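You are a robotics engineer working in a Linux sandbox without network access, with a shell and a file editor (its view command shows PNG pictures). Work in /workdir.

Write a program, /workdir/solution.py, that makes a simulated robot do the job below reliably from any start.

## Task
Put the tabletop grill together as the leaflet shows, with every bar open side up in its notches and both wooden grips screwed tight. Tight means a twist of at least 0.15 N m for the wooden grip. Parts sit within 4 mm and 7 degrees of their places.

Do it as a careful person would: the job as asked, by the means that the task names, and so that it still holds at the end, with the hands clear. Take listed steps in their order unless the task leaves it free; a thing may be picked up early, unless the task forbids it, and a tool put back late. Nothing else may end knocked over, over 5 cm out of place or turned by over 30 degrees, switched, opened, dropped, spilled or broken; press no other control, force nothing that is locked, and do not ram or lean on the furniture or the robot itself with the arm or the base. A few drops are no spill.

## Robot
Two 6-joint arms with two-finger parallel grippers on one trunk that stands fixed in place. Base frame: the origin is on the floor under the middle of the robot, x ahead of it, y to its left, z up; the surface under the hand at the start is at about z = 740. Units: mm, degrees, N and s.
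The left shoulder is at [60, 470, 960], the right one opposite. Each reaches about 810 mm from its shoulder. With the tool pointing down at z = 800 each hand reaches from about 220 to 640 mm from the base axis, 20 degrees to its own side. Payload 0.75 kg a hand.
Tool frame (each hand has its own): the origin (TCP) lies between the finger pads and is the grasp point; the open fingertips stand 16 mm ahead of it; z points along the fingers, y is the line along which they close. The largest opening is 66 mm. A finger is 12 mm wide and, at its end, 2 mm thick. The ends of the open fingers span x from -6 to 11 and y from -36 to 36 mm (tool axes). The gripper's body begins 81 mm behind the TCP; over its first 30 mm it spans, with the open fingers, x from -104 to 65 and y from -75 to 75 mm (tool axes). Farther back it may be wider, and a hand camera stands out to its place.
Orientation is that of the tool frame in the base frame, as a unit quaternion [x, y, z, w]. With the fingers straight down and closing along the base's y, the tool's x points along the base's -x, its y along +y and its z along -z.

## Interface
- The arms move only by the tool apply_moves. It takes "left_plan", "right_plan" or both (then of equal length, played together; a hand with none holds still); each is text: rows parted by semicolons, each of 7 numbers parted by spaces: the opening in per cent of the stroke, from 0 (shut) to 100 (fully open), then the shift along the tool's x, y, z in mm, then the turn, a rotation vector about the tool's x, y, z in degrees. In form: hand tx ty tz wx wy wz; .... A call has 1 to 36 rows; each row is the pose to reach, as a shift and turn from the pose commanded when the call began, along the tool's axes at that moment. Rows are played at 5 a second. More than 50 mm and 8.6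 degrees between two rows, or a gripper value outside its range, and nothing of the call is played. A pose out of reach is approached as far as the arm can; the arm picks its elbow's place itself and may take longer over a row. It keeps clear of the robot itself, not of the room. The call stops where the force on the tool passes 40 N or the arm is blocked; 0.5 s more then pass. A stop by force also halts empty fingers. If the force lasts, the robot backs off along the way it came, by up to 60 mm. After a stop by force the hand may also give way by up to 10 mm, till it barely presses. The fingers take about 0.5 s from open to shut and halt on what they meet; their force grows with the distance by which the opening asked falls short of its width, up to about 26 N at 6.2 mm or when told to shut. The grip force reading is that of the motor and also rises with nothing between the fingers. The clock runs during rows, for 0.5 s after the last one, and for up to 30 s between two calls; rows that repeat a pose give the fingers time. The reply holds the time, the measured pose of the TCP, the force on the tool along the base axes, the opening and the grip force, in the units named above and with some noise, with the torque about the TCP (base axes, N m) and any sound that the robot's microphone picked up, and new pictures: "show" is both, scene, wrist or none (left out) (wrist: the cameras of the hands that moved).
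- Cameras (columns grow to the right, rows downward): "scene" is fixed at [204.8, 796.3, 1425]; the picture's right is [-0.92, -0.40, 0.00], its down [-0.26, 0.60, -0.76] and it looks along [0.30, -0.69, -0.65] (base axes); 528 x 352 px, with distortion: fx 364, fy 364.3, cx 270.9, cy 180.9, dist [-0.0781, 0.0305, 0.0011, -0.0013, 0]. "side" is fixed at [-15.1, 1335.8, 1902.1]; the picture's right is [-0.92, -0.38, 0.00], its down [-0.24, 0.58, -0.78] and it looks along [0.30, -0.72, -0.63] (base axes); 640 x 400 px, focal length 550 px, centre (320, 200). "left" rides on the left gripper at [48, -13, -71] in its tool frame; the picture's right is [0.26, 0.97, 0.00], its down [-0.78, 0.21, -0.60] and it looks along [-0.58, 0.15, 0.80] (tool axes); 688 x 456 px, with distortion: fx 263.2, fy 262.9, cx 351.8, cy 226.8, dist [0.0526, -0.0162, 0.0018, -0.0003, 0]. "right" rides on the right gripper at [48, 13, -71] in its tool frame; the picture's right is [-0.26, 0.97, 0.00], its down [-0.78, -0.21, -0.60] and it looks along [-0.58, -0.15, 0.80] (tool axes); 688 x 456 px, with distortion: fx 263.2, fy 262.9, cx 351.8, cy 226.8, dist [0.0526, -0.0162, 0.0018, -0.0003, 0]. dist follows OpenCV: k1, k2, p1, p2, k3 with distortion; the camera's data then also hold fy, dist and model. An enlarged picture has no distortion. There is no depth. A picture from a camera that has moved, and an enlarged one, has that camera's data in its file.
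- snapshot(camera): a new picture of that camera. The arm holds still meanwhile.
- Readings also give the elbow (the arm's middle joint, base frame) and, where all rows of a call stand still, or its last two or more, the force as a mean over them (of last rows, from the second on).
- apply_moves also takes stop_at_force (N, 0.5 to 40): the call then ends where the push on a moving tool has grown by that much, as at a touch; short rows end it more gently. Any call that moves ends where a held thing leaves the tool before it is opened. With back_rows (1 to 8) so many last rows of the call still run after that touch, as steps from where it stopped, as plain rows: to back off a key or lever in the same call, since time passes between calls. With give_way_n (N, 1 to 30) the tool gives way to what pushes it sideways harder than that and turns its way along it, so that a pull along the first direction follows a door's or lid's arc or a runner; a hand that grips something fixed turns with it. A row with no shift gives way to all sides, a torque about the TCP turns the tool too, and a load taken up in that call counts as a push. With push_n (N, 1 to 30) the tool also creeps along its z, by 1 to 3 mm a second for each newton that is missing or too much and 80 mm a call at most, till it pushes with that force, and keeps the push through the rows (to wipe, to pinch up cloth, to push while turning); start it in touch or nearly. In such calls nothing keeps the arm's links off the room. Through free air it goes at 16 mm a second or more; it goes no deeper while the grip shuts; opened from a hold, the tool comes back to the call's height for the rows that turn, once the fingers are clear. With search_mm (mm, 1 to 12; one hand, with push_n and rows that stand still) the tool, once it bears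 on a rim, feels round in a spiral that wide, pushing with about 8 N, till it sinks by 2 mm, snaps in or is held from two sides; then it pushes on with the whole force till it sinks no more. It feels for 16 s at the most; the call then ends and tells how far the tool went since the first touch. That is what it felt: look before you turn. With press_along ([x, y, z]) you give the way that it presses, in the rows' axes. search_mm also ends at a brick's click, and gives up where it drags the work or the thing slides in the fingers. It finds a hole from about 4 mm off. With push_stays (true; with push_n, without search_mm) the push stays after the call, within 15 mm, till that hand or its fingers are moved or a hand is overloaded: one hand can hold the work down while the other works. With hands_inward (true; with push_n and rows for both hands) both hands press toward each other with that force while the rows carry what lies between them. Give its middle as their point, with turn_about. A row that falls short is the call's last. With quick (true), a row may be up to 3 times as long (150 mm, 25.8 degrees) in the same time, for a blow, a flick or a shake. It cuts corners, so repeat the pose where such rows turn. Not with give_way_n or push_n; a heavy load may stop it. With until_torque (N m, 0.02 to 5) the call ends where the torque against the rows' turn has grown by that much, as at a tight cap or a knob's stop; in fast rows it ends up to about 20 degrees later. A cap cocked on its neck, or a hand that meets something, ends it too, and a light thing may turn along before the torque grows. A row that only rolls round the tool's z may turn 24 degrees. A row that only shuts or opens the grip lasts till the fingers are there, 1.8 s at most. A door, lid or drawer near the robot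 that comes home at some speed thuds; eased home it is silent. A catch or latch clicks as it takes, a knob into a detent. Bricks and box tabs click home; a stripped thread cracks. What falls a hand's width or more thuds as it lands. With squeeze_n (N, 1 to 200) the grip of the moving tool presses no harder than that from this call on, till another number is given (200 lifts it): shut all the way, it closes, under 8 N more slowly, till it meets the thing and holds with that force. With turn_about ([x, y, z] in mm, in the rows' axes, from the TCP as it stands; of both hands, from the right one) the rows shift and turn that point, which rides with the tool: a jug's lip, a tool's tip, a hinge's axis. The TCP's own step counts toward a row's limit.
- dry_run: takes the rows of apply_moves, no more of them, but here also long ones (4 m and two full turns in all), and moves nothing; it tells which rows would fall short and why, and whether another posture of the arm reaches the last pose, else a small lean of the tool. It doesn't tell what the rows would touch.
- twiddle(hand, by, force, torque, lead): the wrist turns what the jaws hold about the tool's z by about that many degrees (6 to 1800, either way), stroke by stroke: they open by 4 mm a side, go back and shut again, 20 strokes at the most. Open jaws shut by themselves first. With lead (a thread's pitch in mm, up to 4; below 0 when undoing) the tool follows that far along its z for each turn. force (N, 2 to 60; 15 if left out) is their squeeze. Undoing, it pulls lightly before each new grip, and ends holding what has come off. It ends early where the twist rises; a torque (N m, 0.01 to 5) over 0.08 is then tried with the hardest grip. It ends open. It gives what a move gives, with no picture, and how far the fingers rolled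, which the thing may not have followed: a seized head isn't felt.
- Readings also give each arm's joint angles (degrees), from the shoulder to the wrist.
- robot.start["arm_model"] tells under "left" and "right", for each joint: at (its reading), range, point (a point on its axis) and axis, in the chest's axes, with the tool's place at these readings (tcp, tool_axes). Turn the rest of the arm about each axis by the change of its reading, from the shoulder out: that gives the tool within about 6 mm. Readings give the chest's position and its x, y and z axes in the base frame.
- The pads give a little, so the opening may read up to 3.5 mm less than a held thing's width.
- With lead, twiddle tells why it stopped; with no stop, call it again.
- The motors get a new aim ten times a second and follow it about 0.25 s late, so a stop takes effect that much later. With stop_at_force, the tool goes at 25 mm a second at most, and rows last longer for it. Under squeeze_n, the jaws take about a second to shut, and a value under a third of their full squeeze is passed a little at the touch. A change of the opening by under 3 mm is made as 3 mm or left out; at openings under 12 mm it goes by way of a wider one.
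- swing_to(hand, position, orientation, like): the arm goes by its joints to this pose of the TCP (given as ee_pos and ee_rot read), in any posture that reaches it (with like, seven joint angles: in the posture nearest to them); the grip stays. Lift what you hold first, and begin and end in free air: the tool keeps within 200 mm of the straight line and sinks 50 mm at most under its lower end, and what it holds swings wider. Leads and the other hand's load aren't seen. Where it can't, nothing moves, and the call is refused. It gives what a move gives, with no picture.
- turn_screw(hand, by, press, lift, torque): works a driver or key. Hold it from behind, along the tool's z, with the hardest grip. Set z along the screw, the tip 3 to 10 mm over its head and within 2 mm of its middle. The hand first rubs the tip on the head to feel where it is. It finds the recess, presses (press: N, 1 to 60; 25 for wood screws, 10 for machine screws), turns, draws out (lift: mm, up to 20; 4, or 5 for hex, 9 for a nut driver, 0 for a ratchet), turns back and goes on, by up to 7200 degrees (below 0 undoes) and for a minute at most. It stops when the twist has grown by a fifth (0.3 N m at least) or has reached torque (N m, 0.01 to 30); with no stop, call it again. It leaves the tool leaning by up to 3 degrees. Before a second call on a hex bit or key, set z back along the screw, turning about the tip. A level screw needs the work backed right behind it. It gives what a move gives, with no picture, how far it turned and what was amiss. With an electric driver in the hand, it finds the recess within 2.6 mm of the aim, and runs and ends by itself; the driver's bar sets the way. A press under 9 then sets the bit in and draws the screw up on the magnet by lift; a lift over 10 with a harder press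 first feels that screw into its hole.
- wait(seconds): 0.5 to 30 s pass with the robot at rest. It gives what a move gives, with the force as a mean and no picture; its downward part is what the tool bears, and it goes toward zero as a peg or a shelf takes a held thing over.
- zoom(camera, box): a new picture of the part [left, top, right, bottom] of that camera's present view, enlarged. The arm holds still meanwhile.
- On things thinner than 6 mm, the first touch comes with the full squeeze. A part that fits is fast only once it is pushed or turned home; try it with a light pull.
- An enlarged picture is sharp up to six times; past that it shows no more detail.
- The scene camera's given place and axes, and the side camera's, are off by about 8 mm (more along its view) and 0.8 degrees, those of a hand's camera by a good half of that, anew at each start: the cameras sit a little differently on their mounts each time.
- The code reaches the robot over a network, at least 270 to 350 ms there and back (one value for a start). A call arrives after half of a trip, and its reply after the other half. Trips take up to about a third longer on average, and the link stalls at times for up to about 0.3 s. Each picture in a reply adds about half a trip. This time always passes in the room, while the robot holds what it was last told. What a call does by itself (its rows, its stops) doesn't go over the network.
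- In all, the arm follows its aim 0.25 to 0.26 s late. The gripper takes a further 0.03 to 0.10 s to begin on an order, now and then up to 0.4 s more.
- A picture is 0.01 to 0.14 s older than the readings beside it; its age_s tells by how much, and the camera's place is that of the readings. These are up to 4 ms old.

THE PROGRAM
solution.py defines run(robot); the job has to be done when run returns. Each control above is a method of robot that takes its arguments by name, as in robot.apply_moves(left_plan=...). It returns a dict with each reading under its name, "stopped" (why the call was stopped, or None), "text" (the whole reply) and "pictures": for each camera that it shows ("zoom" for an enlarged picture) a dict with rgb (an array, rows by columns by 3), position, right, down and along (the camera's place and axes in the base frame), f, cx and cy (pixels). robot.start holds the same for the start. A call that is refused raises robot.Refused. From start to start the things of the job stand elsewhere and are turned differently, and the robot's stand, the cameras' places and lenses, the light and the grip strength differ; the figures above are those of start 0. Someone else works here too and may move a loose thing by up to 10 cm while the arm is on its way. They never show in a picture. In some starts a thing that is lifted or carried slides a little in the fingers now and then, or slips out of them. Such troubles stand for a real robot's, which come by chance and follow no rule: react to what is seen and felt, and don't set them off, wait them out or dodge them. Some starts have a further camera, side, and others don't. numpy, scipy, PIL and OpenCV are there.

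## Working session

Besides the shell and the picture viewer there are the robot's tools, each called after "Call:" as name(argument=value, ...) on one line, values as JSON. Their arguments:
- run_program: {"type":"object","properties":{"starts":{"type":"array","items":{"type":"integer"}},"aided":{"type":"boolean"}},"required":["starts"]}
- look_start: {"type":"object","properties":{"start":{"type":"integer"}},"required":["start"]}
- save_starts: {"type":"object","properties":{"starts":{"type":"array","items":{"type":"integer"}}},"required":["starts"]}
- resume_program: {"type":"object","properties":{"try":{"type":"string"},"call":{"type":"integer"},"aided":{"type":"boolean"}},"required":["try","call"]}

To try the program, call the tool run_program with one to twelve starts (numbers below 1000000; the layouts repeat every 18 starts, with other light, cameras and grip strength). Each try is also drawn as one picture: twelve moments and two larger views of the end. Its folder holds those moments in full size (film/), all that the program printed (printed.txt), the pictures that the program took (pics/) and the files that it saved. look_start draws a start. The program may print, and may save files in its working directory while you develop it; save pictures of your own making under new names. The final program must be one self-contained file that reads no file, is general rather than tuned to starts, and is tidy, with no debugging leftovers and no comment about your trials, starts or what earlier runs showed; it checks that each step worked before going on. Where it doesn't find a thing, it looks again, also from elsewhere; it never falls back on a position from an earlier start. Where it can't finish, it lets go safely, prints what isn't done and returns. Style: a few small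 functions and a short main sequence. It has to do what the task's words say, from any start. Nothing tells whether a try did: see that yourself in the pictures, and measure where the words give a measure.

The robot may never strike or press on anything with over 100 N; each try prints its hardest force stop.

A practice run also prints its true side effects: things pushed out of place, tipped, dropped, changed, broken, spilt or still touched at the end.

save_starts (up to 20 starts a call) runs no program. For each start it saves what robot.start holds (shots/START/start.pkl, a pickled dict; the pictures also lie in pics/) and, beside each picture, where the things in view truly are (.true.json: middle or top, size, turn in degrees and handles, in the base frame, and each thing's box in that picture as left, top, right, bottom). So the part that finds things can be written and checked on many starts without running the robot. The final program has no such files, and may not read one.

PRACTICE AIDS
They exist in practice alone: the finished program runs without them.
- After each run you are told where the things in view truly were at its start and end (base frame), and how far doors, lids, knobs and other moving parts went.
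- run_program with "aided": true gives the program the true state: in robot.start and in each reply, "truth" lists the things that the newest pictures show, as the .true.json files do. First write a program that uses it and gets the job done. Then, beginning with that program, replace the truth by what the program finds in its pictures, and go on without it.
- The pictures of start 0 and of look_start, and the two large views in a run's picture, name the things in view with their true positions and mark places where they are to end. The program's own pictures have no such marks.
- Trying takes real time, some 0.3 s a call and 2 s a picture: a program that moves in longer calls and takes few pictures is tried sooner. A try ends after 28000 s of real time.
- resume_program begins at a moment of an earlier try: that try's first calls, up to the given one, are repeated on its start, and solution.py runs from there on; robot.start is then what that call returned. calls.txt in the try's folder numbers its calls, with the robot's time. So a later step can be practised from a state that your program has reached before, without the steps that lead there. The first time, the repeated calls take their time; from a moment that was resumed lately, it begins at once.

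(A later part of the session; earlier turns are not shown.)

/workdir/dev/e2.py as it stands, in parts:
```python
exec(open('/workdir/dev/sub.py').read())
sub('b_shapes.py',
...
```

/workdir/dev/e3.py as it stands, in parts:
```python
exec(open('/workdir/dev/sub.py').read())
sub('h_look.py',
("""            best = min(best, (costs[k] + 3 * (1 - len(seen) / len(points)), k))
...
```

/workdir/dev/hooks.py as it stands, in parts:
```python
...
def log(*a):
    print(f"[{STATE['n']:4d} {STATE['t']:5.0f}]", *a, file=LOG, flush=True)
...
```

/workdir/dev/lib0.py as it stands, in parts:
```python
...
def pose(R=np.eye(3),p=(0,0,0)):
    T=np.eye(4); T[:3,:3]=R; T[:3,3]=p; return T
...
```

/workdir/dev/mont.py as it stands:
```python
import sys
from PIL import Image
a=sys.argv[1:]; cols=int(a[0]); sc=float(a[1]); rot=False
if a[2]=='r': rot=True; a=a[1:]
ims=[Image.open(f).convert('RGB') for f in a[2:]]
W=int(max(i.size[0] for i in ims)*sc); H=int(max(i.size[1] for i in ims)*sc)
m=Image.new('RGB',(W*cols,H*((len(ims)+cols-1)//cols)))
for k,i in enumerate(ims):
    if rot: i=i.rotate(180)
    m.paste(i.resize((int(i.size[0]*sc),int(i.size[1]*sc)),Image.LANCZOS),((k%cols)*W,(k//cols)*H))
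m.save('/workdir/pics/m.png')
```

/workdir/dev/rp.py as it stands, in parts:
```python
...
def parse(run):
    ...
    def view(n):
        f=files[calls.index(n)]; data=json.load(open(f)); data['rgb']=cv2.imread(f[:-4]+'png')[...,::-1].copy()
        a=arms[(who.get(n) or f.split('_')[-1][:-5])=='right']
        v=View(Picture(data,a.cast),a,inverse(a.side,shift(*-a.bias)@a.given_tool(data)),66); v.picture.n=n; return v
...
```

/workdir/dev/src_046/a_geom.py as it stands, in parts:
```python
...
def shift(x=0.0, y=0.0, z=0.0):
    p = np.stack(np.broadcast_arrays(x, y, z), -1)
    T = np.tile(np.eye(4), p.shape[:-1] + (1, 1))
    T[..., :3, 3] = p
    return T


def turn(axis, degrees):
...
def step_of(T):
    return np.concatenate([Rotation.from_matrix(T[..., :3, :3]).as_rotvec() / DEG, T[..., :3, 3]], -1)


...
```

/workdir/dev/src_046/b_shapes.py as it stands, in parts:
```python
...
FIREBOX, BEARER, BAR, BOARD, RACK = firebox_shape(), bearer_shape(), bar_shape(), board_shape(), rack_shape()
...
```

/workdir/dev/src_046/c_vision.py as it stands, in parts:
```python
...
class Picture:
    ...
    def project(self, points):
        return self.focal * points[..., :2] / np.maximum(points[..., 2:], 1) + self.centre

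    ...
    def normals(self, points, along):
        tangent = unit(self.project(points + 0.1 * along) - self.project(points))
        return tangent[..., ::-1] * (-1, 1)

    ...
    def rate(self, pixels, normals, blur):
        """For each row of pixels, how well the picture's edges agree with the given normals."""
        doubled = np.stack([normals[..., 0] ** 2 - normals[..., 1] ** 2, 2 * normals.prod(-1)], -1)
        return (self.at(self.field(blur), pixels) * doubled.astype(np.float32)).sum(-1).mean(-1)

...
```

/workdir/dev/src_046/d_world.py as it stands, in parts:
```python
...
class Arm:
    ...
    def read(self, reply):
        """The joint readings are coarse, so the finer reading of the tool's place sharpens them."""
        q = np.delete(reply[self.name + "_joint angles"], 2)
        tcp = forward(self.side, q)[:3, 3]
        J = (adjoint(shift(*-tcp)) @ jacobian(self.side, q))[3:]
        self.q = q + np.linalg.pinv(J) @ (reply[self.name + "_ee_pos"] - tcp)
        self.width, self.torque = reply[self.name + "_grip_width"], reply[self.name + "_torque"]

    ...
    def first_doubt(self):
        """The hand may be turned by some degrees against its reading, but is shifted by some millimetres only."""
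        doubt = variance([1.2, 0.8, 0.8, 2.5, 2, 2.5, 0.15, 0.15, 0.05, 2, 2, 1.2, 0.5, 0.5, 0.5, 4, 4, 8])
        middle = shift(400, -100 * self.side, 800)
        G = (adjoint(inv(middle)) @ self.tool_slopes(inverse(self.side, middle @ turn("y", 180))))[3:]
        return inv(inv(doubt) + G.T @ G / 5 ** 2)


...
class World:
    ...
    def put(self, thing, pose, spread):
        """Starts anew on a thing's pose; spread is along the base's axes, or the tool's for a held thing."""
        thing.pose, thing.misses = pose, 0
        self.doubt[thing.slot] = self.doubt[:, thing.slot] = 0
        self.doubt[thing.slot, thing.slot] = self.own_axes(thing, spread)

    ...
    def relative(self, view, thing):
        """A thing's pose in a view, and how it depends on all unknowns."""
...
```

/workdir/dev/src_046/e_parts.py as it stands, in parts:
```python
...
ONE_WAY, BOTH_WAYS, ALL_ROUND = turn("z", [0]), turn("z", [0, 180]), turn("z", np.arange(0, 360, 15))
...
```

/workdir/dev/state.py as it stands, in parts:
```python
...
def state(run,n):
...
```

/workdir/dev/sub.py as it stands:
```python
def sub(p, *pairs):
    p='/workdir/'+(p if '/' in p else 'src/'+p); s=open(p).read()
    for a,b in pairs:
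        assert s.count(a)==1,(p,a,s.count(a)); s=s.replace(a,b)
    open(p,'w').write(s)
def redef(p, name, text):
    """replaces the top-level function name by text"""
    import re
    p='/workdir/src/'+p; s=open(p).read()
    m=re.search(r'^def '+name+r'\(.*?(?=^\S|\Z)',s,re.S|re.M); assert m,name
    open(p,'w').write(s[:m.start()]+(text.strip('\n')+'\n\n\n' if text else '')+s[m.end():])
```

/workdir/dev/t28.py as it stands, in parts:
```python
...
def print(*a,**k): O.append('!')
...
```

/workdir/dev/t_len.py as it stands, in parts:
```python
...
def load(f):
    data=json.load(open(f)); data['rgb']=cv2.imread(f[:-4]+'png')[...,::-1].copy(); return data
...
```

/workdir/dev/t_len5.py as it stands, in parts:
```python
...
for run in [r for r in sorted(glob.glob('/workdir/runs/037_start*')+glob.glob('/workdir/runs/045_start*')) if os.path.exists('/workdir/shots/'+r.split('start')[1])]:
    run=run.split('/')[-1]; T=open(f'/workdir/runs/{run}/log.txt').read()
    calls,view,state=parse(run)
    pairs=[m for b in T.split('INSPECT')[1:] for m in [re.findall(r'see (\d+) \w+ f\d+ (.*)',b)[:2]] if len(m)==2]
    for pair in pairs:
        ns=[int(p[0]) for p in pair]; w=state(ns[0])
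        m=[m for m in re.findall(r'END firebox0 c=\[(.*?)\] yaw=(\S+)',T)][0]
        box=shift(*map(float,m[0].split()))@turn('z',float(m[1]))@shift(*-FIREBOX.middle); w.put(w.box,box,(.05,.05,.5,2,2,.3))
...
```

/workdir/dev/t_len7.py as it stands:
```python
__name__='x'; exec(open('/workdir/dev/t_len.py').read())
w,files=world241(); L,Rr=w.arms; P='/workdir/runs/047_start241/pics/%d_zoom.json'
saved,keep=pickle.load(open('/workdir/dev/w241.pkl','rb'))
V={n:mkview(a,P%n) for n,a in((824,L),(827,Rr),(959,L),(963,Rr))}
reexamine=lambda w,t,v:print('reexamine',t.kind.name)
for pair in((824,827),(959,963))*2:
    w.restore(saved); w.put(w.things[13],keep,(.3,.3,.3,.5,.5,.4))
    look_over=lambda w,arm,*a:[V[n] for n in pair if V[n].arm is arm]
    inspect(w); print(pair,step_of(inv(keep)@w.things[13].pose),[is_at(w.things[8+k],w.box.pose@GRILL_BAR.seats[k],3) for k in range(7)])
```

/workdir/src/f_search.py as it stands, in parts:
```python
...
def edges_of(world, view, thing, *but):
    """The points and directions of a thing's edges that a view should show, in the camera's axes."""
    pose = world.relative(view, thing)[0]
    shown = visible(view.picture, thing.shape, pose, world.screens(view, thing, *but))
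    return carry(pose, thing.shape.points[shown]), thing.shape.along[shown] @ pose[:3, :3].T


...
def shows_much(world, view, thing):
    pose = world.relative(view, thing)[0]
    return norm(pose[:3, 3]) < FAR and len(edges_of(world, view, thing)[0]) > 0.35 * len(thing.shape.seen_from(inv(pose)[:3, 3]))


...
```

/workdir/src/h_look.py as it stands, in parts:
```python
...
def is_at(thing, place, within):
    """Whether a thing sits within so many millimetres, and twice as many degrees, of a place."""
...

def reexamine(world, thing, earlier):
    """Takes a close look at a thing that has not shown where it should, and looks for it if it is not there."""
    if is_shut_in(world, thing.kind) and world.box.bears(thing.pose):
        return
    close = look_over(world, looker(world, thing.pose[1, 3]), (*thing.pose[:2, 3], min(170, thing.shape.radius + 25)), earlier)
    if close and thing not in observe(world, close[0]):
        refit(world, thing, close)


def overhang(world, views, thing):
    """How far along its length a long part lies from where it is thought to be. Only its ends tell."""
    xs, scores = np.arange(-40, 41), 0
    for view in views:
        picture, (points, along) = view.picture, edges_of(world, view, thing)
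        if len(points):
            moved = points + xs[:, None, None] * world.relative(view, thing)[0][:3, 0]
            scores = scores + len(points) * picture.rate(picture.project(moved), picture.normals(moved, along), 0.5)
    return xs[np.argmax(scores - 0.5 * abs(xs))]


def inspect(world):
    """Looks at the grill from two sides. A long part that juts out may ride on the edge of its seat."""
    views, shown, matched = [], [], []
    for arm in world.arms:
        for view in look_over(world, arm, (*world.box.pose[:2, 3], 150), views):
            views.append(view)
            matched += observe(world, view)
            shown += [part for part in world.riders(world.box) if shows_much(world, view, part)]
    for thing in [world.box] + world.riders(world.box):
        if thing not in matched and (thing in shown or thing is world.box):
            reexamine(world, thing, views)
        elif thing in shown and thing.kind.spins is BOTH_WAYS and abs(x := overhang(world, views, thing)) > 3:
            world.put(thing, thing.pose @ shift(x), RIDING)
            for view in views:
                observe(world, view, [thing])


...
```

Call:
run_program(starts=[252,253,254,255])

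```text
start 252: the program ran to its end; ended at 1909 s after 1018 calls; force stops 0; side effects: none; picture: runs/050_start252/film.png
truly, at the start (base frame, mm): grill firebox middle [519.0, 34.0, 787.0], turned -177.0 degrees; grill bar middle [562.0, 484.0, 761.0], turned -105.0 degrees; grill bar middle [554.0, 455.0, 761.0], turned -105.0 degrees; grill bar middle [546.0, 426.0, 761.0], turned -105.0 degrees; grill bar middle [538.0, 397.0, 761.0], turned -105.0 degrees; grill bar middle [530.0, 368.0, 761.0], turned -105.0 degrees; grill bar middle [522.0, 339.0, 761.0], turned -105.0 degrees; grill bar middle [514.0, 310.0, 761.0], turned -105.0 degrees; notched bearer middle [517.0, -157.0, 766.0], turned -6.0 degrees; notched bearer middle [513.0, -195.0, 766.0], turned -6.0 degrees; grease gutter middle [509.0, -237.0, 756.0], turned -6.0 degrees; coal pan middle [441.0, -309.0, 767.0], turned -6.0 degrees; grease cup middle [569.0, -317.0, 765.0], turned -96.0 degrees; wooden grip middle [628.0, -298.0, 773.0], turned -96.0 degrees; wooden grip middle [623.0, -348.0, 773.0], turned -96.0 degrees; grill parts board middle [507.0, -251.0, 750.0], turned -96.0 degrees
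truly, at the end (base frame, mm): grill firebox middle [418.0, 81.0, 787.0], turned -136.0 degrees; grill bar middle [493.0, 132.0, 846.0], turned -136.0 degrees; grill bar middle [386.0, 27.0, 845.0], turned -136.0 degrees; grill bar middle [471.0, 111.0, 846.0], turned -136.0 degrees; grill bar middle [408.0, 47.0, 845.0], turned -136.0 degrees; grill bar middle [451.0, 90.0, 846.0], turned -136.0 degrees; grill bar middle [430.0, 68.0, 846.0], turned -136.0 degrees; grill bar middle [365.0, 6.0, 845.0], turned -136.0 degrees; notched bearer middle [394.0, 105.0, 830.0], turned 44.0 degrees; notched bearer middle [464.0, 33.0, 832.0], turned 44.0 degrees; grease gutter middle [369.0, 132.0, 825.0], turned 44.0 degrees; coal pan middle [430.0, 70.0, 808.0], turned 44.0 degrees; grease cup middle [364.0, 136.0, 774.0], turned -77.0 degrees; wooden grip middle [538.0, 198.0, 785.0], turned 60.0 degrees; wooden grip middle [298.0, -37.0, 782.0], turned -46.0 degrees; grill bar board middle [537.0, 395.0, 751.0], turned -105.0 degrees
A step failed: the fingers have slid off the wooden grip
The grill is put together.

start 253: the program ran to its end; ended at 1701 s after 868 calls; force stops 0; side effects: none; picture: runs/050_start253/film.png
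truly, at the start (base frame, mm): grill firebox middle [405.0, -66.0, 787.0], turned -93.0 degrees; grill bar middle [391.0, 364.0, 761.0], turned -99.0 degrees; grill bar middle [386.0, 335.0, 761.0], turned -99.0 degrees; grill bar middle [381.0, 305.0, 761.0], turned -99.0 degrees; grill bar middle [376.0, 275.0, 761.0], turned -99.0 degrees; grill bar middle [371.0, 246.0, 761.0], turned -99.0 degrees; grill bar middle [367.0, 216.0, 761.0], turned -99.0 degrees; grill bar middle [362.0, 187.0, 761.0], turned -99.0 degrees; notched bearer middle [400.0, -301.0, 766.0], turned 0.0 degrees; notched bearer middle [400.0, -339.0, 766.0], turned 0.0 degrees; grease gutter middle [442.0, -376.0, 756.0], turned -177.0 degrees; coal pan middle [281.0, -472.0, 767.0], turned -1.0 degrees; grease cup middle [475.0, -441.0, 765.0], turned 38.0 degrees; wooden grip middle [525.0, -430.0, 773.0], turned -90.0 degrees; wooden grip middle [525.0, -480.0, 773.0], turned -90.0 degrees; grill bar board middle [376.0, 275.0, 751.0], turned -99.0 degrees
truly, at the end (base frame, mm): grill firebox middle [405.0, -66.0, 787.0], turned -93.0 degrees; grill bar middle [427.0, -7.0, 846.0], turned 87.0 degrees; grill bar middle [429.0, 23.0, 846.0], turned 87.0 degrees; grill bar middle [424.0, -37.0, 846.0], turned -93.0 degrees; grill bar middle [424.0, -67.0, 846.0], turned 87.0 degrees; grill bar middle [422.0, -97.0, 846.0], turned 87.0 degrees; grill bar middle [420.0, -127.0, 846.0], turned 87.0 degrees; grill bar middle [420.0, -157.0, 846.0], turned 87.0 degrees; notched bearer middle [373.0, -65.0, 830.0], turned 87.0 degrees; notched bearer middle [473.0, -70.0, 830.0], turned -93.0 degrees; grease gutter middle [336.0, -62.0, 826.0], turned 87.0 degrees; coal pan middle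 [423.0, -67.0, 808.0], turned 87.0 degrees; grease cup middle [327.0, -61.0, 776.0], turned -152.0 degrees; wooden grip middle [396.0, -234.0, 784.0], turned -10.0 degrees; wooden grip middle [415.0, 102.0, 784.0], turned -119.0 degrees; grill parts board middle [400.0, -395.0, 750.0], turned -90.0 degrees
The grill is put together.

start 254: the program ran to its end; ended at 1762 s after 861 calls; force stops 0; side effects: none; picture: runs/050_start254/film.png
truly, at the start (base frame, mm): grill firebox middle [491.0, 33.0, 787.0], turned -93.0 degrees; grill bar middle [441.0, 457.0, 761.0], turned -90.0 degrees; grill bar middle [441.0, 427.0, 761.0], turned -90.0 degrees; grill bar middle [441.0, 397.0, 761.0], turned -90.0 degrees; grill bar middle [441.0, 367.0, 761.0], turned -90.0 degrees; grill bar middle [441.0, 337.0, 761.0], turned -90.0 degrees; grill bar middle [441.0, 307.0, 761.0], turned -90.0 degrees; grill bar middle [442.0, 277.0, 761.0], turned -90.0 degrees; notched bearer middle [450.0, -201.0, 766.0], turned 0.0 degrees; notched bearer middle [450.0, -239.0, 766.0], turned 0.0 degrees; grease gutter middle [450.0, -281.0, 756.0], turned 0.0 degrees; coal pan middle [362.0, -403.0, 767.0], turned -161.0 degrees; grease cup middle [518.0, -355.0, 765.0], turned -90.0 degrees; wooden grip middle [575.0, -330.0, 773.0], turned -90.0 degrees; wooden grip middle [577.0, -396.0, 762.0], turned -155.0 degrees; grill bar board middle [441.0, 367.0, 751.0], turned -90.0 degrees
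truly, at the end (base frame, mm): grill firebox middle [427.0, 38.0, 787.0], turned -90.0 degrees; grill bar middle [445.0, 38.0, 846.0], turned 90.0 degrees; grill bar middle [447.0, 68.0, 846.0], turned -90.0 degrees; grill bar middle [446.0, 8.0, 846.0], turned -90.0 degrees; grill bar middle [446.0, -22.0, 846.0], turned -90.0 degrees; grill bar middle [445.0, 128.0, 846.0], turned -90.0 degrees; grill bar middle [447.0, 98.0, 846.0], turned -90.0 degrees; grill bar middle [446.0, -52.0, 846.0], turned -90.0 degrees; notched bearer middle [495.0, 38.0, 830.0], turned 90.0 degrees; notched bearer middle [395.0, 38.0, 830.0], turned 90.0 degrees; grease gutter middle [356.0, 39.0, 826.0], turned -90.0 degrees; coal pan middle [446.0, 39.0, 808.0], turned 90.0 degrees; grease cup middle [349.0, 39.0, 776.0], turned -112.0 degrees; wooden grip middle [428.0, 206.0, 784.0], turned -89.0 degrees; wooden grip middle [427.0, -130.0, 784.0], turned -158.0 degrees; grill bar board middle [441.0, 366.0, 751.0], turned -90.0 degrees
The grill is put together.

start 255: the program ran to its end; ended at 2184 s after 1094 calls; force stops 0; side effects: none; picture: runs/050_start255/film.png
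truly, at the start (base frame, mm): grill firebox middle [616.0, 85.0, 787.0], turned -90.0 degrees; grill bar middle [500.0, 546.0, 755.0], turned 69.0 degrees; grill bar middle [523.0, 483.0, 761.0], turned -97.0 degrees; grill bar middle [520.0, 453.0, 761.0], turned -97.0 degrees; grill bar middle [516.0, 424.0, 761.0], turned -97.0 degrees; grill bar middle [513.0, 394.0, 761.0], turned -97.0 degrees; grill bar middle [509.0, 364.0, 761.0], turned -97.0 degrees; grill bar middle [506.0, 334.0, 761.0], turned -97.0 degrees; notched bearer middle [542.0, -154.0, 766.0], turned -2.0 degrees; notched bearer middle [540.0, -192.0, 766.0], turned -2.0 degrees; grease gutter middle [539.0, -234.0, 756.0], turned -2.0 degrees; coal pan middle [463.0, -353.0, 767.0], turned 139.0 degrees; grease cup middle [604.0, -310.0, 765.0], turned -92.0 degrees; wooden grip middle [724.0, -276.0, 754.0], turned 169.0 degrees; wooden grip middle [661.0, -337.0, 773.0], turned -92.0 degrees; grill parts board middle [539.0, -248.0, 750.0], turned -92.0 degrees
truly, at the end (base frame, mm): grill firebox middle [430.0, 75.0, 787.0], turned -94.0 degrees; grill bar middle [442.0, -16.0, 846.0], turned -95.0 degrees; grill bar middle [450.0, 104.0, 845.0], turned -94.0 degrees; grill bar middle [447.0, 74.0, 845.0], turned -94.0 degrees; grill bar middle [445.0, 44.0, 845.0], turned -94.0 degrees; grill bar middle [445.0, 14.0, 846.0], turned -94.0 degrees; grill bar middle [454.0, 163.0, 845.0], turned -94.0 degrees; grill bar middle [453.0, 133.0, 845.0], turned -94.0 degrees; notched bearer middle [497.0, 70.0, 830.0], turned 86.0 degrees; notched bearer middle [398.0, 77.0, 830.0], turned 86.0 degrees; grease gutter middle [360.0, 75.0, 830.0], turned 86.0 degrees; coal pan middle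 [447.0, 74.0, 808.0], turned 86.0 degrees; grease cup middle [352.0, 82.0, 776.0], turned -56.0 degrees; wooden grip middle [442.0, 243.0, 784.0], turned 158.0 degrees; wooden grip middle [418.0, -92.0, 784.0], turned -95.0 degrees; grill bar board middle [516.0, 425.0, 751.0], turned -96.0 degrees
A step failed: no wooden grip could be taken to its place
A step failed: no wooden grip could be taken to its place
A step failed: no wooden grip could be taken to its place
A step failed: no wooden grip could be taken to its place
A step failed: no wooden grip could be taken to its place
A step failed: no wooden grip could be taken to its place
A step failed: no wooden grip could be taken to its place
A step failed: the fingers shut to 0.0 mm on the wooden grip
A step failed: no wooden grip could be taken to its place
A step failed: no wooden grip could be taken to its place
A step failed: no wooden grip could be taken to its place
A step failed: no wooden grip could be taken to its place
A step failed: no wooden grip could be taken to its place
A step failed: no wooden grip could be taken to its place
A step failed: no wooden grip could be taken to its place
A step failed: no wooden grip could be taken to its place
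The grill is put together.
```

```bash
cd /workdir && for s in 252 253 254 255; do echo == $s; grep -E "FAULT|OVERHANG|INSPECT|TROUBLE|REEX|END (gutter|firebox)|PUT gutter|cpu" runs/050_start$s/log.txt | cut -c1-170 | uniq -f3; done
```

```text
== 252
[ 160   378] FAULT plan {('bar', 0): 8.0, ('bar', 3): 17.0, ('grease gutter', 0): 6.0}
[ 205   452] REEXAMINE bar9 3 c=[557.4 451.3 763.1] yaw=163.4 tilt=0.8
[ 278   574] INSPECT
[ 338   677] FAULT gutter5 0 6.0
[ 356   700] PUT gutter5 c=[374.3 130.5 828.4] yaw=43.5 tilt=1.8 seat0 [-0.56 -1.68 -0.38  5.55 -0.38  1.9 ]
[ 356   700] INSPECT
[ 364   720] OVERHANG gutter5 5
[ 364   720] REEXAMINE bearer6 3 c=[ 509.5 -195.5  767.2] yaw=-6.5 tilt=0.2
[ 403   779] PUT gutter5 c=[370.7 127.6 826.2] yaw=-136.1 tilt=1.2 seat0 [ 1.07  0.24 -0.04 -0.76 -0.21 -0.31]
[ 403   779] INSPECT
[ 535  1006] FAULT bar13 0 8.0
[ 586  1090] REEXAMINE bar13 3 c=[495.8 126.2 846.8] yaw=-46.1 tilt=0.1 seat0 [-0.    0.    0.    0.09  0.1  -0.01]
[ 787  1421] FAULT bar10 3 17.0
[ 804  1443] INSPECT
[ 810  1454] OVERHANG bar10 17
[ 840  1500] INSPECT
[ 974  1819] TROUBLE the fingers have slid off the wooden grip
[1007  1879] INSPECT
[1015  1897] OVERHANG pan3 2
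[1018  1908] END firebox0 c=[418.8  76.  787.6] yaw=-136.1 tilt=0.1
[1018  1908] END gutter5 c=[370.2 127.4 826. ] yaw=-136.1 tilt=1.5 seat0 [ 1.33  0.23 -0.08 -0.82 -0.44 -0.54]
[1018  1908] cpu 237.556622653
== 253
[  77   230] FAULT plan {('bar', 5): 8.0, ('bar', 1): 17.0, ('grease gutter', 0): -6.0}
[ 122   310] INSPECT
[ 186   431] FAULT gutter5 0 -6.0
[ 199   446] PUT gutter5 c=[331.9 -56.8 834.4] yaw=-93.5 tilt=0.2 seat0 [-0.1  -0.19 -0.3  -6.41  0.8   7.79]
[ 199   446] INSPECT
[ 287   604] OVERHANG gutter5 -8
[ 318   646] PUT gutter5 c=[330.3 -63.1 826.6] yaw=86.8 tilt=0.1 seat0 [ 0.13  0.06  0.03  0.28 -0.02  0.09]
[ 318   646] INSPECT
[ 340   696] FAULT bar8 1 17.0
[ 478   940] FAULT bar12 5 8.0
[ 690  1303] INSPECT
[ 696  1314] OVERHANG bar12 9
[ 730  1373] INSPECT
[ 868  1701] END firebox0 c=[400.1 -67.2 787.6] yaw=-93.2 tilt=0.0
[ 868  1701] END gutter5 c=[330.2 -62.9 826.5] yaw=86.9 tilt=0.0 seat0 [-0.01 -0.01  0.09  0.42 -0.   -0.04]
[ 868  1701] cpu 259.790922719
== 254
[ 102   288] FAULT plan {('bar', 5): 8.0, ('bar', 2): -11.0, ('grease gutter', 0): -6.0}
[ 180   441] INSPECT
[ 240   557] FAULT gutter5 0 -6.0
[ 257   578] PUT gutter5 c=[353.2  41.2 828.2] yaw=-90.5 tilt=2.1 seat0 [ 0.94  1.86 -0.07 -5.21 -0.67  1.61]
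[ 257   578] INSPECT
[ 263   591] REEXAMINE gutter5 2 c=[354.   36.6 826.6] yaw=-90.4 tilt=0.0 seat0 [-0.    0.    0.01 -0.26 -0.01  0.  ]
[ 343   738] INSPECT
[ 351   760] OVERHANG gutter5 -5
[ 387   819] PUT gutter5 c=[352.8  37.5 826.9] yaw=-90.3 tilt=0.6 seat0 [-0.54 -0.15  0.11 -1.14 -1.09  0.36]
[ 387   819] INSPECT
[ 455   962] FAULT bar11 5 8.0
[ 557  1141] FAULT bar10 2 -11.0
[ 635  1262] INSPECT
[ 641  1274] OVERHANG bar10 -11
[ 641  1274] OVERHANG bar11 6
[ 707  1394] INSPECT
[ 861  1761] END firebox0 c=[423.7  36.1 787.6] yaw=-90.5 tilt=0.0
[ 861  1761] END gutter5 c=[352.7  37.9 826.9] yaw=-90.4 tilt=0.3 seat0 [-0.34 -0.04  0.15 -1.14 -1.01  0.32]
[ 861  1761] cpu 224.44908280099997
== 255
[ 182   410] FAULT plan {('bar', 6): 8.0, ('bar', 2): -17.0, ('grease gutter', 0): -6.0}
[ 225   486] TROUBLE no wooden grip could be taken to its place
[ 256   548] INSPECT
[ 319   660] FAULT gutter5 0 -6.0
[ 336   681] PUT gutter5 c=[363.4  74.  829.7] yaw=85.8 tilt=2.1 seat0 [-0.66  2.01 -0.03 -5.68 -0.12  3.13]
[ 336   681] INSPECT
[ 448   888] FAULT bar14 6 8.0
[ 579  1110] FAULT bar12 2 -17.0
[ 661  1232] INSPECT
[ 667  1242] OVERHANG gutter5 -3
[ 667  1242] OVERHANG bar12 -17
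[ 667  1242] OVERHANG bar14 6
[ 736  1359] INSPECT
[ 742  1371] OVERHANG gutter5 -2
[ 790  1475] TROUBLE the fingers shut to 0.0 mm on the wooden grip
[ 886  1705] TROUBLE no wooden grip could be taken to its place
[ 924  1792] INSPECT
[ 931  1820] OVERHANG gutter5 -2
[ 931  1820] INSPECT
[ 937  1831] OVERHANG gutter5 -2
[ 937  1831] INSPECT
[ 943  1840] OVERHANG gutter5 -2
[ 943  1840] TROUBLE no wooden grip could be taken to its place
[1084  2156] INSPECT
[1091  2169] OVERHANG gutter5 -2
[1094  2184] END firebox0 c=[433.5  75.  787.6] yaw=-94.2 tilt=0.0
[1094  2184] END gutter5 c=[363.5  77.5 828.6] yaw=85.7 tilt=1.4 seat0 [ 0.    1.42 -0.15 -2.81  0.04  2.04]
[1094  2184] cpu 306.749170078
```

```bash
cd /workdir && grep -E "gutter5" runs/050_start255/log.txt | grep -E " see " | sed -E 's/.*(see [0-9]+ [a-z]+ f[0-9]+).* (gutter5[^ ]*).*/\1 \2/' | tr '\n' ';' | cut -c1-3500
```

```text
see 68 right f456 gutter5:426/0.66/0.1;see 81 left f275 gutter5:180/0.91/0.5;see 98 left f275 gutter5:172/0.86/0.1;see 113 left f275 gutter5:311/0.62/0.5;see 116 left f275 gutter5:190/0.84/0.1;see 133 left f275 gutter5:306/0.67/0.2;see 136 left f275 gutter5:207/0.77/0.1;see 152 left f275 gutter5:310/0.60/0.1;see 165 left f275 gutter5:319/0.63/0.4;see 169 right f275 gutter5:69/0.81/0.2;see 199 left f275 gutter5:45/0.71/0.1;see 231 right f275 gutter5:140/0.86/0.2;see 265 right f275 gutter5:81/0.99/0.5;see 306 right f275 gutter5:375/0.83/0.8;see 316 right f275 gutter5:82/0.83/0.4;see 319 left f473 gutter5:340/0.97/1.3;see 339 left f464 gutter5:368/0.77/0.5;see 342 right f466 gutter5:425/0.86/0.6;see 358 right f275 gutter5!:211/0.45/0.8;see 361 left f467 gutter5!:37/0.37/0.5;see 385 right f275 gutter5!:222/0.52/1.0;see 387 left f498 gutter5!:47/0.28/0.6;see 404 right f275 gutter5:153/0.66/1.0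;see 407 left f363 gutter5!:380/0.51/1.8;see 423 right f275 gutter5:364/0.69/0.3;see 425 left f377 gutter5!:381/0.49/1.8;see 429 left f595 gutter5:406/0.80/1.5;see 432 right f543 gutter5:423/0.91/0.4;see 448 right f745 gutter5:370/0.88/1.0;see 462 left f275 gutter5:134/0.60/0.5;see 464 right f708 gutter5:425/0.87/0.6;see 480 right f765 gutter5:270/0.89/0.2;see 496 right f778 gutter5:355/0.87/0.2;see 513 right f727 gutter5:366/0.90/0.5;see 525 left f275 gutter5:49/0.90/0.1;see 527 right f734 gutter5:391/0.84/0.3;see 543 right f596 gutter5:236/0.87/0.2;see 560 right f600 gutter5:268/0.82/0.1;see 579 right f788 gutter5:89/0.67/0.3;see 593 left f275 gutter5:48/0.85/0.2;see 595 right f800 gutter5!:177/0.53/0.3;see 611 right f451 gutter5:202/0.77/0.3;see 628 right f460 gutter5:250/0.72/0.3;see 645 right f509 gutter5!:104/0.49/0.1;see 661 right f524 gutter5!:105/0.52/0.1;see 664 left f514 gutter5:325/0.73/0.3;see 667 right f454 gutter5:229/0.73/0.3;see 687 left f458 gutter5:151/0.81/0.9;see 704 left f450 gutter5:138/0.82/0.7;see 719 right f660 gutter5:118/0.91/0.7;see 736 right f665 gutter5:150/0.70/0.2;see 739 left f469 gutter5:330/0.81/0.1;see 742 right f511 gutter5:215/0.65/0.3;see 794 right f372 gutter5:116/0.85/0.1;see 843 left f1173 gutter5:43/0.76/0.4;see 884 right f275 gutter5!:46/0.51/0.2;see 886 left f1182 gutter5:44/0.77/0.2;see 927 left f451 gutter5:337/0.69/0.3;see 931 right f562 gutter5:206/0.86/0.2;see 934 left f522 gutter5:337/0.79/0.4;see 937 right f556 gutter5:271/0.65/0.4;see 940 left f501 gutter5:333/0.76/0.3;see 943 right f554 gutter5:270/0.67/0.2;see 1041 right f989 gutter5:76/0.91/0.1;see 1084 right f984 gutter5:81/0.88/0.6;see 1088 left f453 gutter5:230/0.76/0.2;see 1091 right f475 gutter5:292/0.69/0.5;
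```

```bash
cd /workdir && for s in 252 253 254 255; do grep -E "FAULT bar|PUT bar" runs/050_start$s/log.txt | grep -A1 FAULT | grep -v '^--' | cut -c1-150; done; python3 dev/mont.py 2 1.1 runs/050_start255/v0339.jpg runs/050_start255/v0342.jpg runs/050_start253/v020[0-9].jpg; grep -A8 "199   446\] INSPECT" runs/050_start253/log.txt | cut -c1-250
```

```text
[ 535  1006] FAULT bar13 0 8.0
[ 552  1027] PUT bar13 c=[499.3 123.9 849.9] yaw=-46.4 tilt=4.1 seat0 [ 0.56 -3.94 -0.29  4.63  1.03  3.2 ]
[ 787  1421] FAULT bar10 3 17.0
[ 804  1443] PUT bar10 c=[443.2  51.5 847.6] yaw=-46.2 tilt=6.0 seat3 [ 5.84 -0.69 -0.02 17.35  1.33  0.89]
[ 340   696] FAULT bar8 1 17.0
[ 357   716] PUT bar8 c=[421.8  -8.3 846.6] yaw=-3.2 tilt=0.3 seat1 [-0.17 -0.28  0.    0.91  0.11 -0.  ]
[ 478   940] FAULT bar12 5 8.0
[ 493   958] PUT bar12 c=[ 423.5 -129.2  849.9] yaw=-2.4 tilt=3.6 seat5 [-0.18 -3.55  0.84  9.69 -0.45  3.24]
[ 455   962] FAULT bar11 5 8.0
[ 471   984] PUT bar11 c=[449.2 -24.8 850.3] yaw=0.1 tilt=3.5 seat5 [ 0.03 -3.53  0.57  8.84 -0.44  3.63]
[ 557  1141] FAULT bar10 2 -11.0
[ 570  1159] PUT bar10 c=[442.   65.5 849.6] yaw=-0.2 tilt=3.3 seat2 [ 0.01  3.35  0.28  0.1  -0.34  2.94]
[ 448   888] FAULT bar14 6 8.0
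[ 464   908] PUT bar14 c=[438.8 -15.2 849.8] yaw=175.1 tilt=3.5 seat6 [-0.84 -3.39 -0.69  6.27 -0.67  3.19]
[ 579  1110] FAULT bar12 2 -17.0
[ 595  1130] PUT bar12 c=[436.6 104.8 846.6] yaw=-4.4 tilt=0.3 seat2 [ -0.32  -0.08  -0.19 -16.73  -0.06  -0.02]
[ 199   446] INSPECT
[ 201   454]     move right 13 err [ 0.22  0.49 -0.55] 0.44 dq [-0.12  0.14 -0.03  0.29  0.05  0.2 ] F [8.1, 2.6, 5.4] w 65.6
[ 203   461]     move left 10 err [ 0.21  0.13 -2.02] 0.66 dq [-0.04  0.32 -0.22 -0.2   0.52 -0.12] F [8.4, -8.0, 3.0] w 66.0
[ 205   463]   see 205 left f612 firebox0:860/0.87/0.5 pan3:413/0.94/0.1 cup4:52/0.81/0.0 gutter5:422/0.93/1.4 bearer7:188/0.88/0.2 grip16:91/0.88/0.1
[ 206   467]     move right 6 err [ 1.17 -0.55 -0.48] 0.39 dq [-0.06  0.35 -0.38 -0.25  0.35  0.1 ] F [0.4, -1.0, 3.8] w 65.6
[ 208   468]   see 208 right f531 firebox0:886/0.78/0.4 board1:65/1.00/0.1 pan3:413/0.90/0.1 cup4:62/0.89/0.1 gutter5:425/0.65/0.4 bearer7:50/0.92/0.1 bar8:314/0.85/0.2 bar12:208/0.99/0.1 grip16:100/0.92/0.2
[ 208   468] route bearer6 2.3 right [  0.   8.   0.   0.   0. -15.] goal
[ 208   468] route bearer7 2.3 right [  0.   8.   0.   0.   0. -15.] goal
[ 208   468] pick bearer6 c=[ 394.2 -340.7  766.9] yaw=-0.1 tilt=0.1
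```

View /workdir/pics/m.png

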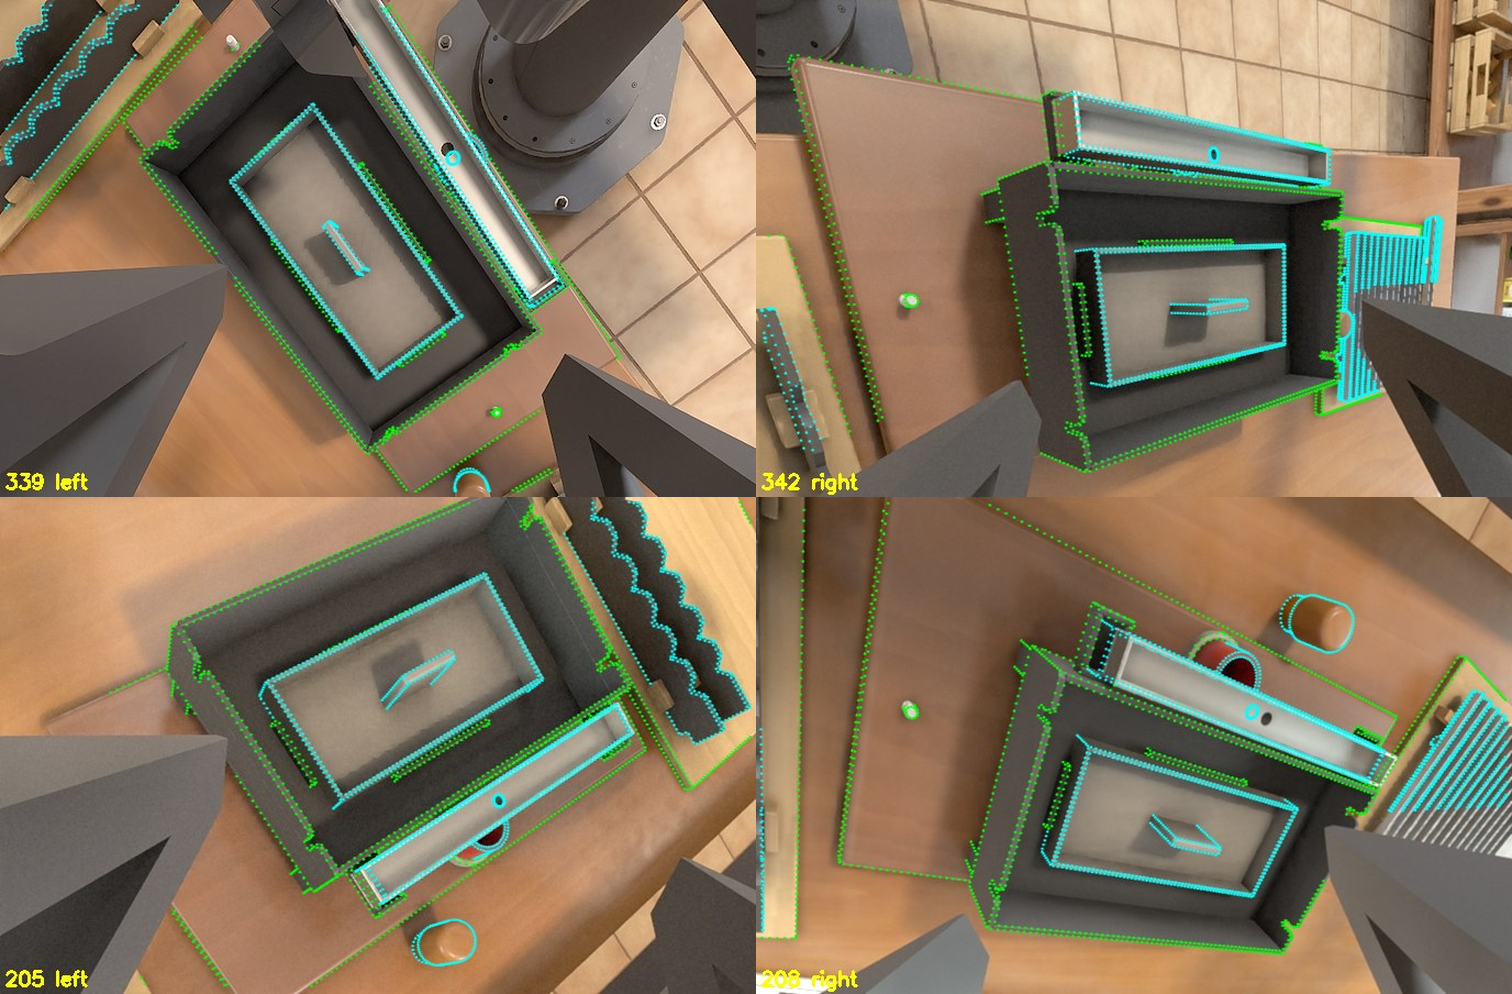

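```bash
cd /workdir && grep -E "bar8" runs/050_start253/log.txt | grep -vE " see |route" | sed -n '1,30p' | cut -c1-190; cat > dev/t_len8.py <<'E'
import pickle,numpy as np
np.set_printoptions(precision=2,suppress=True,linewidth=220)
R=pickle.load(open('/workdir/dev/len5.pkl','rb')); XS=np.arange(-40,41.)
for name in('coal pan','grease gutter','bearer','bar'):
  for shut in(False,True):
    rows=[]
    for key,v in R.items():
        if key[2]==name and key[4]==shut:
            for n,S in v:
                if n: rows.append([S[abs(XS)>3].max()-S[abs(XS)<=3].max(),XS[(S-.5*abs(XS)).argmax()],min(S[abs(XS-d)>3].max()-S[abs(XS-d)<=3].max() for d in(-15,-8,8,15)),n])
    if rows: rows=np.array(rows); print(name,shut,len(rows),'margin',np.percentile(rows[:,0],[50,90,99,100]),'|argmax|>1,2,3',[(abs(rows[:,1])>k).sum() for k in(1,2,3)],'if shifted',np.percentile(rows[:,2],[0,5,50]), rows[abs(rows[:,1])>2])
E
python3 dev/t_len8.py
```

```text
[  39   108]   hunt bar8 7 c=[356.4 185.6 762.6] yaw=170.3 tilt=0.3
[  39   108] FOUND bar8 c=[356.5 185.9 762.3] yaw=170.4 tilt=0.3
[ 324   657] pick bar8 c=[356.6 185.8 763.1] yaw=170.5 tilt=0.1
[ 333   683] lower bar8
[ 337   691]     held bar8 [0.08 0.04 0.22 2.83 0.17 2.92] c=[421.3  -9.1 867.8] yaw=-3.6 tilt=0.1 seat1 [-0.12  0.09 -0.4   0.36 -0.65 21.16] sd [0.73 1.5  0.42 3.03 0.32 1.18]
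[ 340   696]     held bar8 [ 0.06 -0.28  0.28  3.77  0.18  2.64] c=[419.7  -8.3 866.2] yaw=-3.7 tilt=0.2 seat1 [ 0.1  -0.09 -0.49 -1.2   0.02 19.57] sd [0.5  0.27 0.31 0.48 0.28 0.5 ]
[ 340   696] FAULT bar8 1 17.0
[ 340   696] insert bar8 c=[419.7  -8.3 866.2] yaw=-3.7 tilt=0.2 seat1 [ 0.1  -0.09 -0.49 -1.2   0.02 19.57]
[ 350   708] inserted -0.7 bar8 [-0.04 -0.54  0.11  1.6   0.18 -0.72]
[ 357   716]   hunt bar8 2 c=[421.8  -8.3 846.6] yaw=-3.2 tilt=0.3 seat1 [-0.17 -0.28  0.    0.91  0.11 -0.  ]
[ 357   716] relocated bar8 c=[421.8  -8.3 846.6] yaw=-3.2 tilt=0.3 seat1 [-0.17 -0.28  0.    0.91  0.11 -0.  ]
[ 357   716] PUT bar8 c=[421.8  -8.3 846.6] yaw=-3.2 tilt=0.3 seat1 [-0.17 -0.28  0.    0.91  0.11 -0.  ]
[ 357   716] pick bar8 c=[420.9  -8.4 846.6] yaw=-3.2 tilt=0.0 seat1 [-0.   -0.   -0.01  0.04 -0.01 -0.  ]
[ 366   741] lower bar8
[ 370   751]     held bar8 [-0.05  0.68 -0.07 -1.12  0.13  0.76] c=[ 412.8 -157.8  867.4] yaw=-2.9 tilt=0.7 seat6 [ 0.04  0.68  0.33  0.26  0.42 20.78] sd [0.74 2.29 0.57 3.17 0.32 1.37]
[ 374   760]     held bar8 [ 0.37 -0.1  -0.2   0.02  0.41 -0.32] c=[ 411.4 -158.2  866.3] yaw=-2.7 tilt=0.5 seat6 [-0.51  0.06  0.51 -1.01 -0.14 19.63] sd [0.55 0.32 0.4  1.08 0.27 0.48]
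[ 374   760] rims bar8 True
[ 374   760] insert bar8 c=[ 411.4 -158.2  866.3] yaw=-2.7 tilt=0.5 seat6 [-0.51  0.06  0.51 -1.01 -0.14 19.63]
[ 384   771] inserted -0.0 bar8 [ 0.26  0.12  0.18 -0.22 -0.24 -0.03]
[ 391   780]   hunt bar8 2 c=[ 394.1 -157.8  846.5] yaw=-2.8 tilt=0.1 seat6 [  0.08  -0.06   0.42 -18.42  -0.7   -0.12]
[ 391   780] relocated bar8 c=[ 394.1 -157.8  846.5] yaw=-2.8 tilt=0.1 seat6 [  0.08  -0.06   0.42 -18.42  -0.7   -0.12]
[ 391   780] PUT bar8 c=[ 394.1 -157.8  846.5] yaw=-2.8 tilt=0.1 seat6 [  0.08  -0.06   0.42 -18.42  -0.7   -0.12]
[ 391   780] pick bar8 c=[ 394.1 -157.8  846.5] yaw=-2.8 tilt=0.1 seat6 [  0.08  -0.06   0.42 -18.42  -0.7   -0.12]
[ 399   798] lower bar8
[ 402   802]     held bar8 [-0.06 -0.04  0.05 -0.6   0.11  1.01] c=[ 413.2 -158.1  867.9] yaw=-3.6 tilt=0.3 seat6 [ 0.24  0.14 -0.34  0.62  0.13 21.26] sd [0.74 2.23 0.58 3.17 0.32 1.31]
[ 405   806]     held bar8 [ 0.43 -0.35 -0.05  0.23  0.41 -0.26] c=[ 412.  -158.7  867.8] yaw=-3.5 tilt=0.4 seat6 [-0.38 -0.04 -0.26 -0.5  -0.59 21.13] sd [0.53 0.31 0.41 0.44 0.27 0.46]
[ 405   806] rims bar8 True
[ 405   806] insert bar8 c=[ 412.  -158.7  867.8] yaw=-3.5 tilt=0.4 seat6 [-0.38 -0.04 -0.26 -0.5  -0.59 21.13]
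[ 416   819] inserted -0.3 bar8 [ 0.24 -0.29 -0.07  1.34 -0.59 -0.27]
[ 423   828]   hunt bar8 2 c=[ 413.8 -159.   846.2] yaw=-3.0 tilt=0.9 seat6 [-0.79  0.42  0.22  1.3  -0.86 -0.42]
coal pan False 192 margin [-76.36 -52.73 -25.39 -17.29] |argmax|>1,2,3 [np.int64(0), np.int64(0), np.int64(0)] if shifted [33.78 60.08 89.67] []
coal pan True 98 margin [-20.58  -1.92   5.25   5.28] |argmax|>1,2,3 [np.int64(10), np.int64(1), np.int64(1)] if shifted [ 1.89 11.96 36.59] [[  1.02   4.    11.82 140.  ]]
grease gutter False 96 margin [-53.06 -33.22 -15.55 -15.35] |argmax|>1,2,3 [np.int64(0), np.int64(0), np.int64(0)] if shifted [18.43 22.96 57.11] []
grease gutter True 98 margin [-46.63 -22.29  -2.21   4.2 ] |argmax|>1,2,3 [np.int64(1), np.int64(0), np.int64(0)] if shifted [19.4  30.76 59.74] []
bearer False 96 margin [-28.61 -11.67   0.25   0.5 ] |argmax|>1,2,3 [np.int64(0), np.int64(0), np.int64(0)] if shifted [-0.24  9.27 57.48] []
bearer True 196 margin [-23.65 -14.07  -7.39  -2.87] |argmax|>1,2,3 [np.int64(1), np.int64(0), np.int64(0)] if shifted [11.31 15.46 31.98] []
bar True 686 margin [-22.34 -14.05  -6.6   -0.74] |argmax|>1,2,3 [np.int64(0), np.int64(0), np.int64(0)] if shifted [ 0.74 13.05 24.01] []
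```

Call:
save_starts(starts=[252,253,254,255])

```text
shots/252: start.pkl, pics/000_scene.true.json, pics/000_right.true.json, pics/000_left.true.json, pics/000_side.true.json
shots/253: start.pkl, pics/000_scene.true.json, pics/000_right.true.json, pics/000_left.true.json, pics/000_side.true.json
shots/254: start.pkl, pics/000_scene.true.json, pics/000_right.true.json, pics/000_left.true.json, pics/000_side.true.json
shots/255: start.pkl, pics/000_scene.true.json, pics/000_right.true.json, pics/000_left.true.json, pics/000_side.true.json
```

```bash
cd /workdir && python3 - <<'E'
exec(open('/workdir/dev/sub.py').read())
redef('h_look.py','overhang','''
def overhang(world, view, thing):
    """How far along its length a view shows a long part from where it is thought to be. Only its ends tell."""
    if thing.kind.spins is not BOTH_WAYS or not shows_much(world, view, thing):
        return 0
    picture, xs, (points, along) = view.picture, np.arange(-40, 41), edges_of(world, view, thing)
    moved = points + xs[:, None, None] * world.relative(view, thing)[0][:3, 0]
    scores = len(points) * picture.rate(picture.project(moved), picture.normals(moved, along), 0.5)
    return xs[np.argmax(scores - 0.5 * abs(xs))]
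''')
sub('h_look.py',("        elif thing in shown and thing.kind.spins is BOTH_WAYS and abs(x := overhang(world, views, thing)) > 3:\n",
"        elif abs(x := max((overhang(world, view, thing) for view in views), key=abs, default=0)) > 2:\n"))
E
cat > dev/t_len9.py <<'E'
__name__='x'; exec(open('/workdir/dev/t_len.py').read())
reexamine=lambda w,t,v:print('   reexamine',t.kind.name)
_o=overhang
def overhang(w,v,t):
    r=_o(w,v,t)
    if abs(r)>2: print('   overhang',t.kind.name,w.things.index(t),r)
    return r
for run in sys.argv[1:]:
    T=open(f'/workdir/runs/{run}/log.txt').read(); calls,view,state=parse(run)
    pairs=[m for b in T.split('INSPECT')[1:] for m in [re.findall(r'see (\d+) \w+ f\d+ (.*)',b)[:2]] if len(m)==2]
    for pair in pairs:
        ns=[int(p[0]) for p in pair]; w=state(ns[0])
        m=[m for m in re.findall(r'END firebox0 c=\[(.*?)\] yaw=(\S+)',T)][0]
        box=shift(*map(float,m[0].split()))@turn('z',float(m[1]))@shift(*-FIREBOX.middle); w.put(w.box,box,(.05,.05,.5,2,2,.3))
        for a in w.arms: w.doubt[a.slot,a.slot]=a.first_doubt()*0.1
        ss={}
        for t in w.things[3:]:
            if t.pose is not None:
                s=[s for s in t.kind.seats if is_at(t,box@s,16)]
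                if s: ss[t]=s[0]; t.pose=None
        vs=[view(n) for n in ns]
        for t,s in ss.items(): w.put(t,box@s,(.5,.5,.5,.6,.6,.6))
        look_over=lambda w,arm,*a:[v for v in vs if v.arm is arm]
        print(run,ns); inspect(w)
        for t,s in ss.items():
            if not is_at(t,w.box.pose@s,3): print('   OFF',t.kind.name,w.things.index(t),step_of(inv(w.box.pose@s)@t.pose))
E
sleep 20; OMP_NUM_THREADS=1 python3 dev/t_len7.py;  OMP_NUM_THREADS=1 python3 dev/t_len9.py 050_start25{2,3,4,5}
```

```text
True
True
(824, 827) [ 0.06 -2.98  0.22  8.66 -0.14  2.95] [True, True, True, True, True, False, True]
(959, 963) [ 0.11 -3.04  0.3   8.86 -0.12  2.96] [True, True, True, True, True, False, True]
(824, 827) [ 0.09 -2.98  0.22  8.66 -0.14  2.96] [True, True, True, True, True, False, True]
(959, 963) [-0.26 -3.1   0.26  8.89 -0.16  2.91] [True, True, True, True, True, False, True]
050_start252 [281, 284]
050_start252 [319, 322]
050_start252 [360, 364]
   overhang grease gutter 5 -4
   OFF grease gutter 5 [ 0.85  1.65  0.19 -5.82 -0.22  2.42]
050_start252 [406, 409]
050_start252 [479, 482]
050_start252 [807, 810]
   overhang bar 10 17
   overhang bar 10 18
   OFF bar 10 [ 0.31 -0.53 -0.09 16.8   0.59  0.46]
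050_start252 [843, 846]
050_start252 [1012, 1015]
050_start253 [126, 129]
050_start253 [166, 169]
050_start253 [205, 208]
   overhang grease gutter 5 -12
   OFF grease gutter 5 [  1.2    4.52  -0.2  -10.5    1.45   3.38]
050_start253 [284, 287]
   overhang grease gutter 5 -8
   OFF grease gutter 5 [-0.36  0.03 -0.01 -6.37  0.92  6.37]
050_start253 [321, 324]
050_start253 [693, 696]
   overhang bar 12 9
   overhang bar 12 3
   OFF bar 12 [-0.99 -3.34  0.62 10.51 -0.1   3.51]
050_start253 [733, 736]
050_start253 [861, 865]
050_start254 [183, 186]
050_start254 [221, 224]
050_start254 [260, 263]
   overhang grease gutter 5 -6
   OFF grease gutter 5 [-0.41  1.76 -0.04 -5.81  0.21  3.97]
050_start254 [348, 351]
   overhang grease gutter 5 -8
   OFF grease gutter 5 [ 0.29  2.13 -0.08 -5.81  0.12  4.03]
050_start254 [390, 396]
050_start254 [638, 641]
   overhang bar 10 -12
   overhang bar 11 5
   overhang bar 11 6
   OFF bar 10 [  0.29   3.11   0.44 -11.96  -0.33   3.53]
   OFF bar 11 [-1.32 -3.23  0.6   7.71 -0.42  2.9 ]
050_start254 [710, 713]
050_start254 [854, 858]
050_start255 [259, 262]
050_start255 [300, 303]
050_start255 [339, 342]
   overhang grease gutter 5 7
   OFF grease gutter 5 [-0.02 -1.87 -0.2   5.48  0.31  4.13]
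050_start255 [429, 432]
   overhang grease gutter 5 7
   OFF grease gutter 5 [ 0.19 -1.99 -0.2   5.71  0.07  3.92]
050_start255 [664, 667]
   overhang grease gutter 5 6
   overhang bar 12 -17
   overhang bar 12 -17
   overhang bar 14 -6
   overhang bar 14 -6
   OFF grease gutter 5 [ 1.98 -2.13 -0.09  5.65  0.58  2.12]
   OFF bar 12 [ -1.42  -0.09  -0.05 -16.94  -0.5    0.06]
   OFF bar 14 [-0.63  3.28  0.03 -6.4  -0.63  2.72]
050_start255 [739, 742]
   overhang grease gutter 5 6
   OFF grease gutter 5 [ 1.09 -2.22  0.07  5.63  0.07  3.07]
050_start255 [927, 931]
050_start255 [934, 937]
   overhang grease gutter 5 5
   OFF grease gutter 5 [ 0.07 -1.71  0.04  5.43 -0.2   4.25]
050_start255 [940, 943]
050_start255 [1088, 1091]
   overhang grease gutter 5 5
   OFF grease gutter 5 [-0.05 -2.18  0.06  5.56 -0.2   3.2 ]
```

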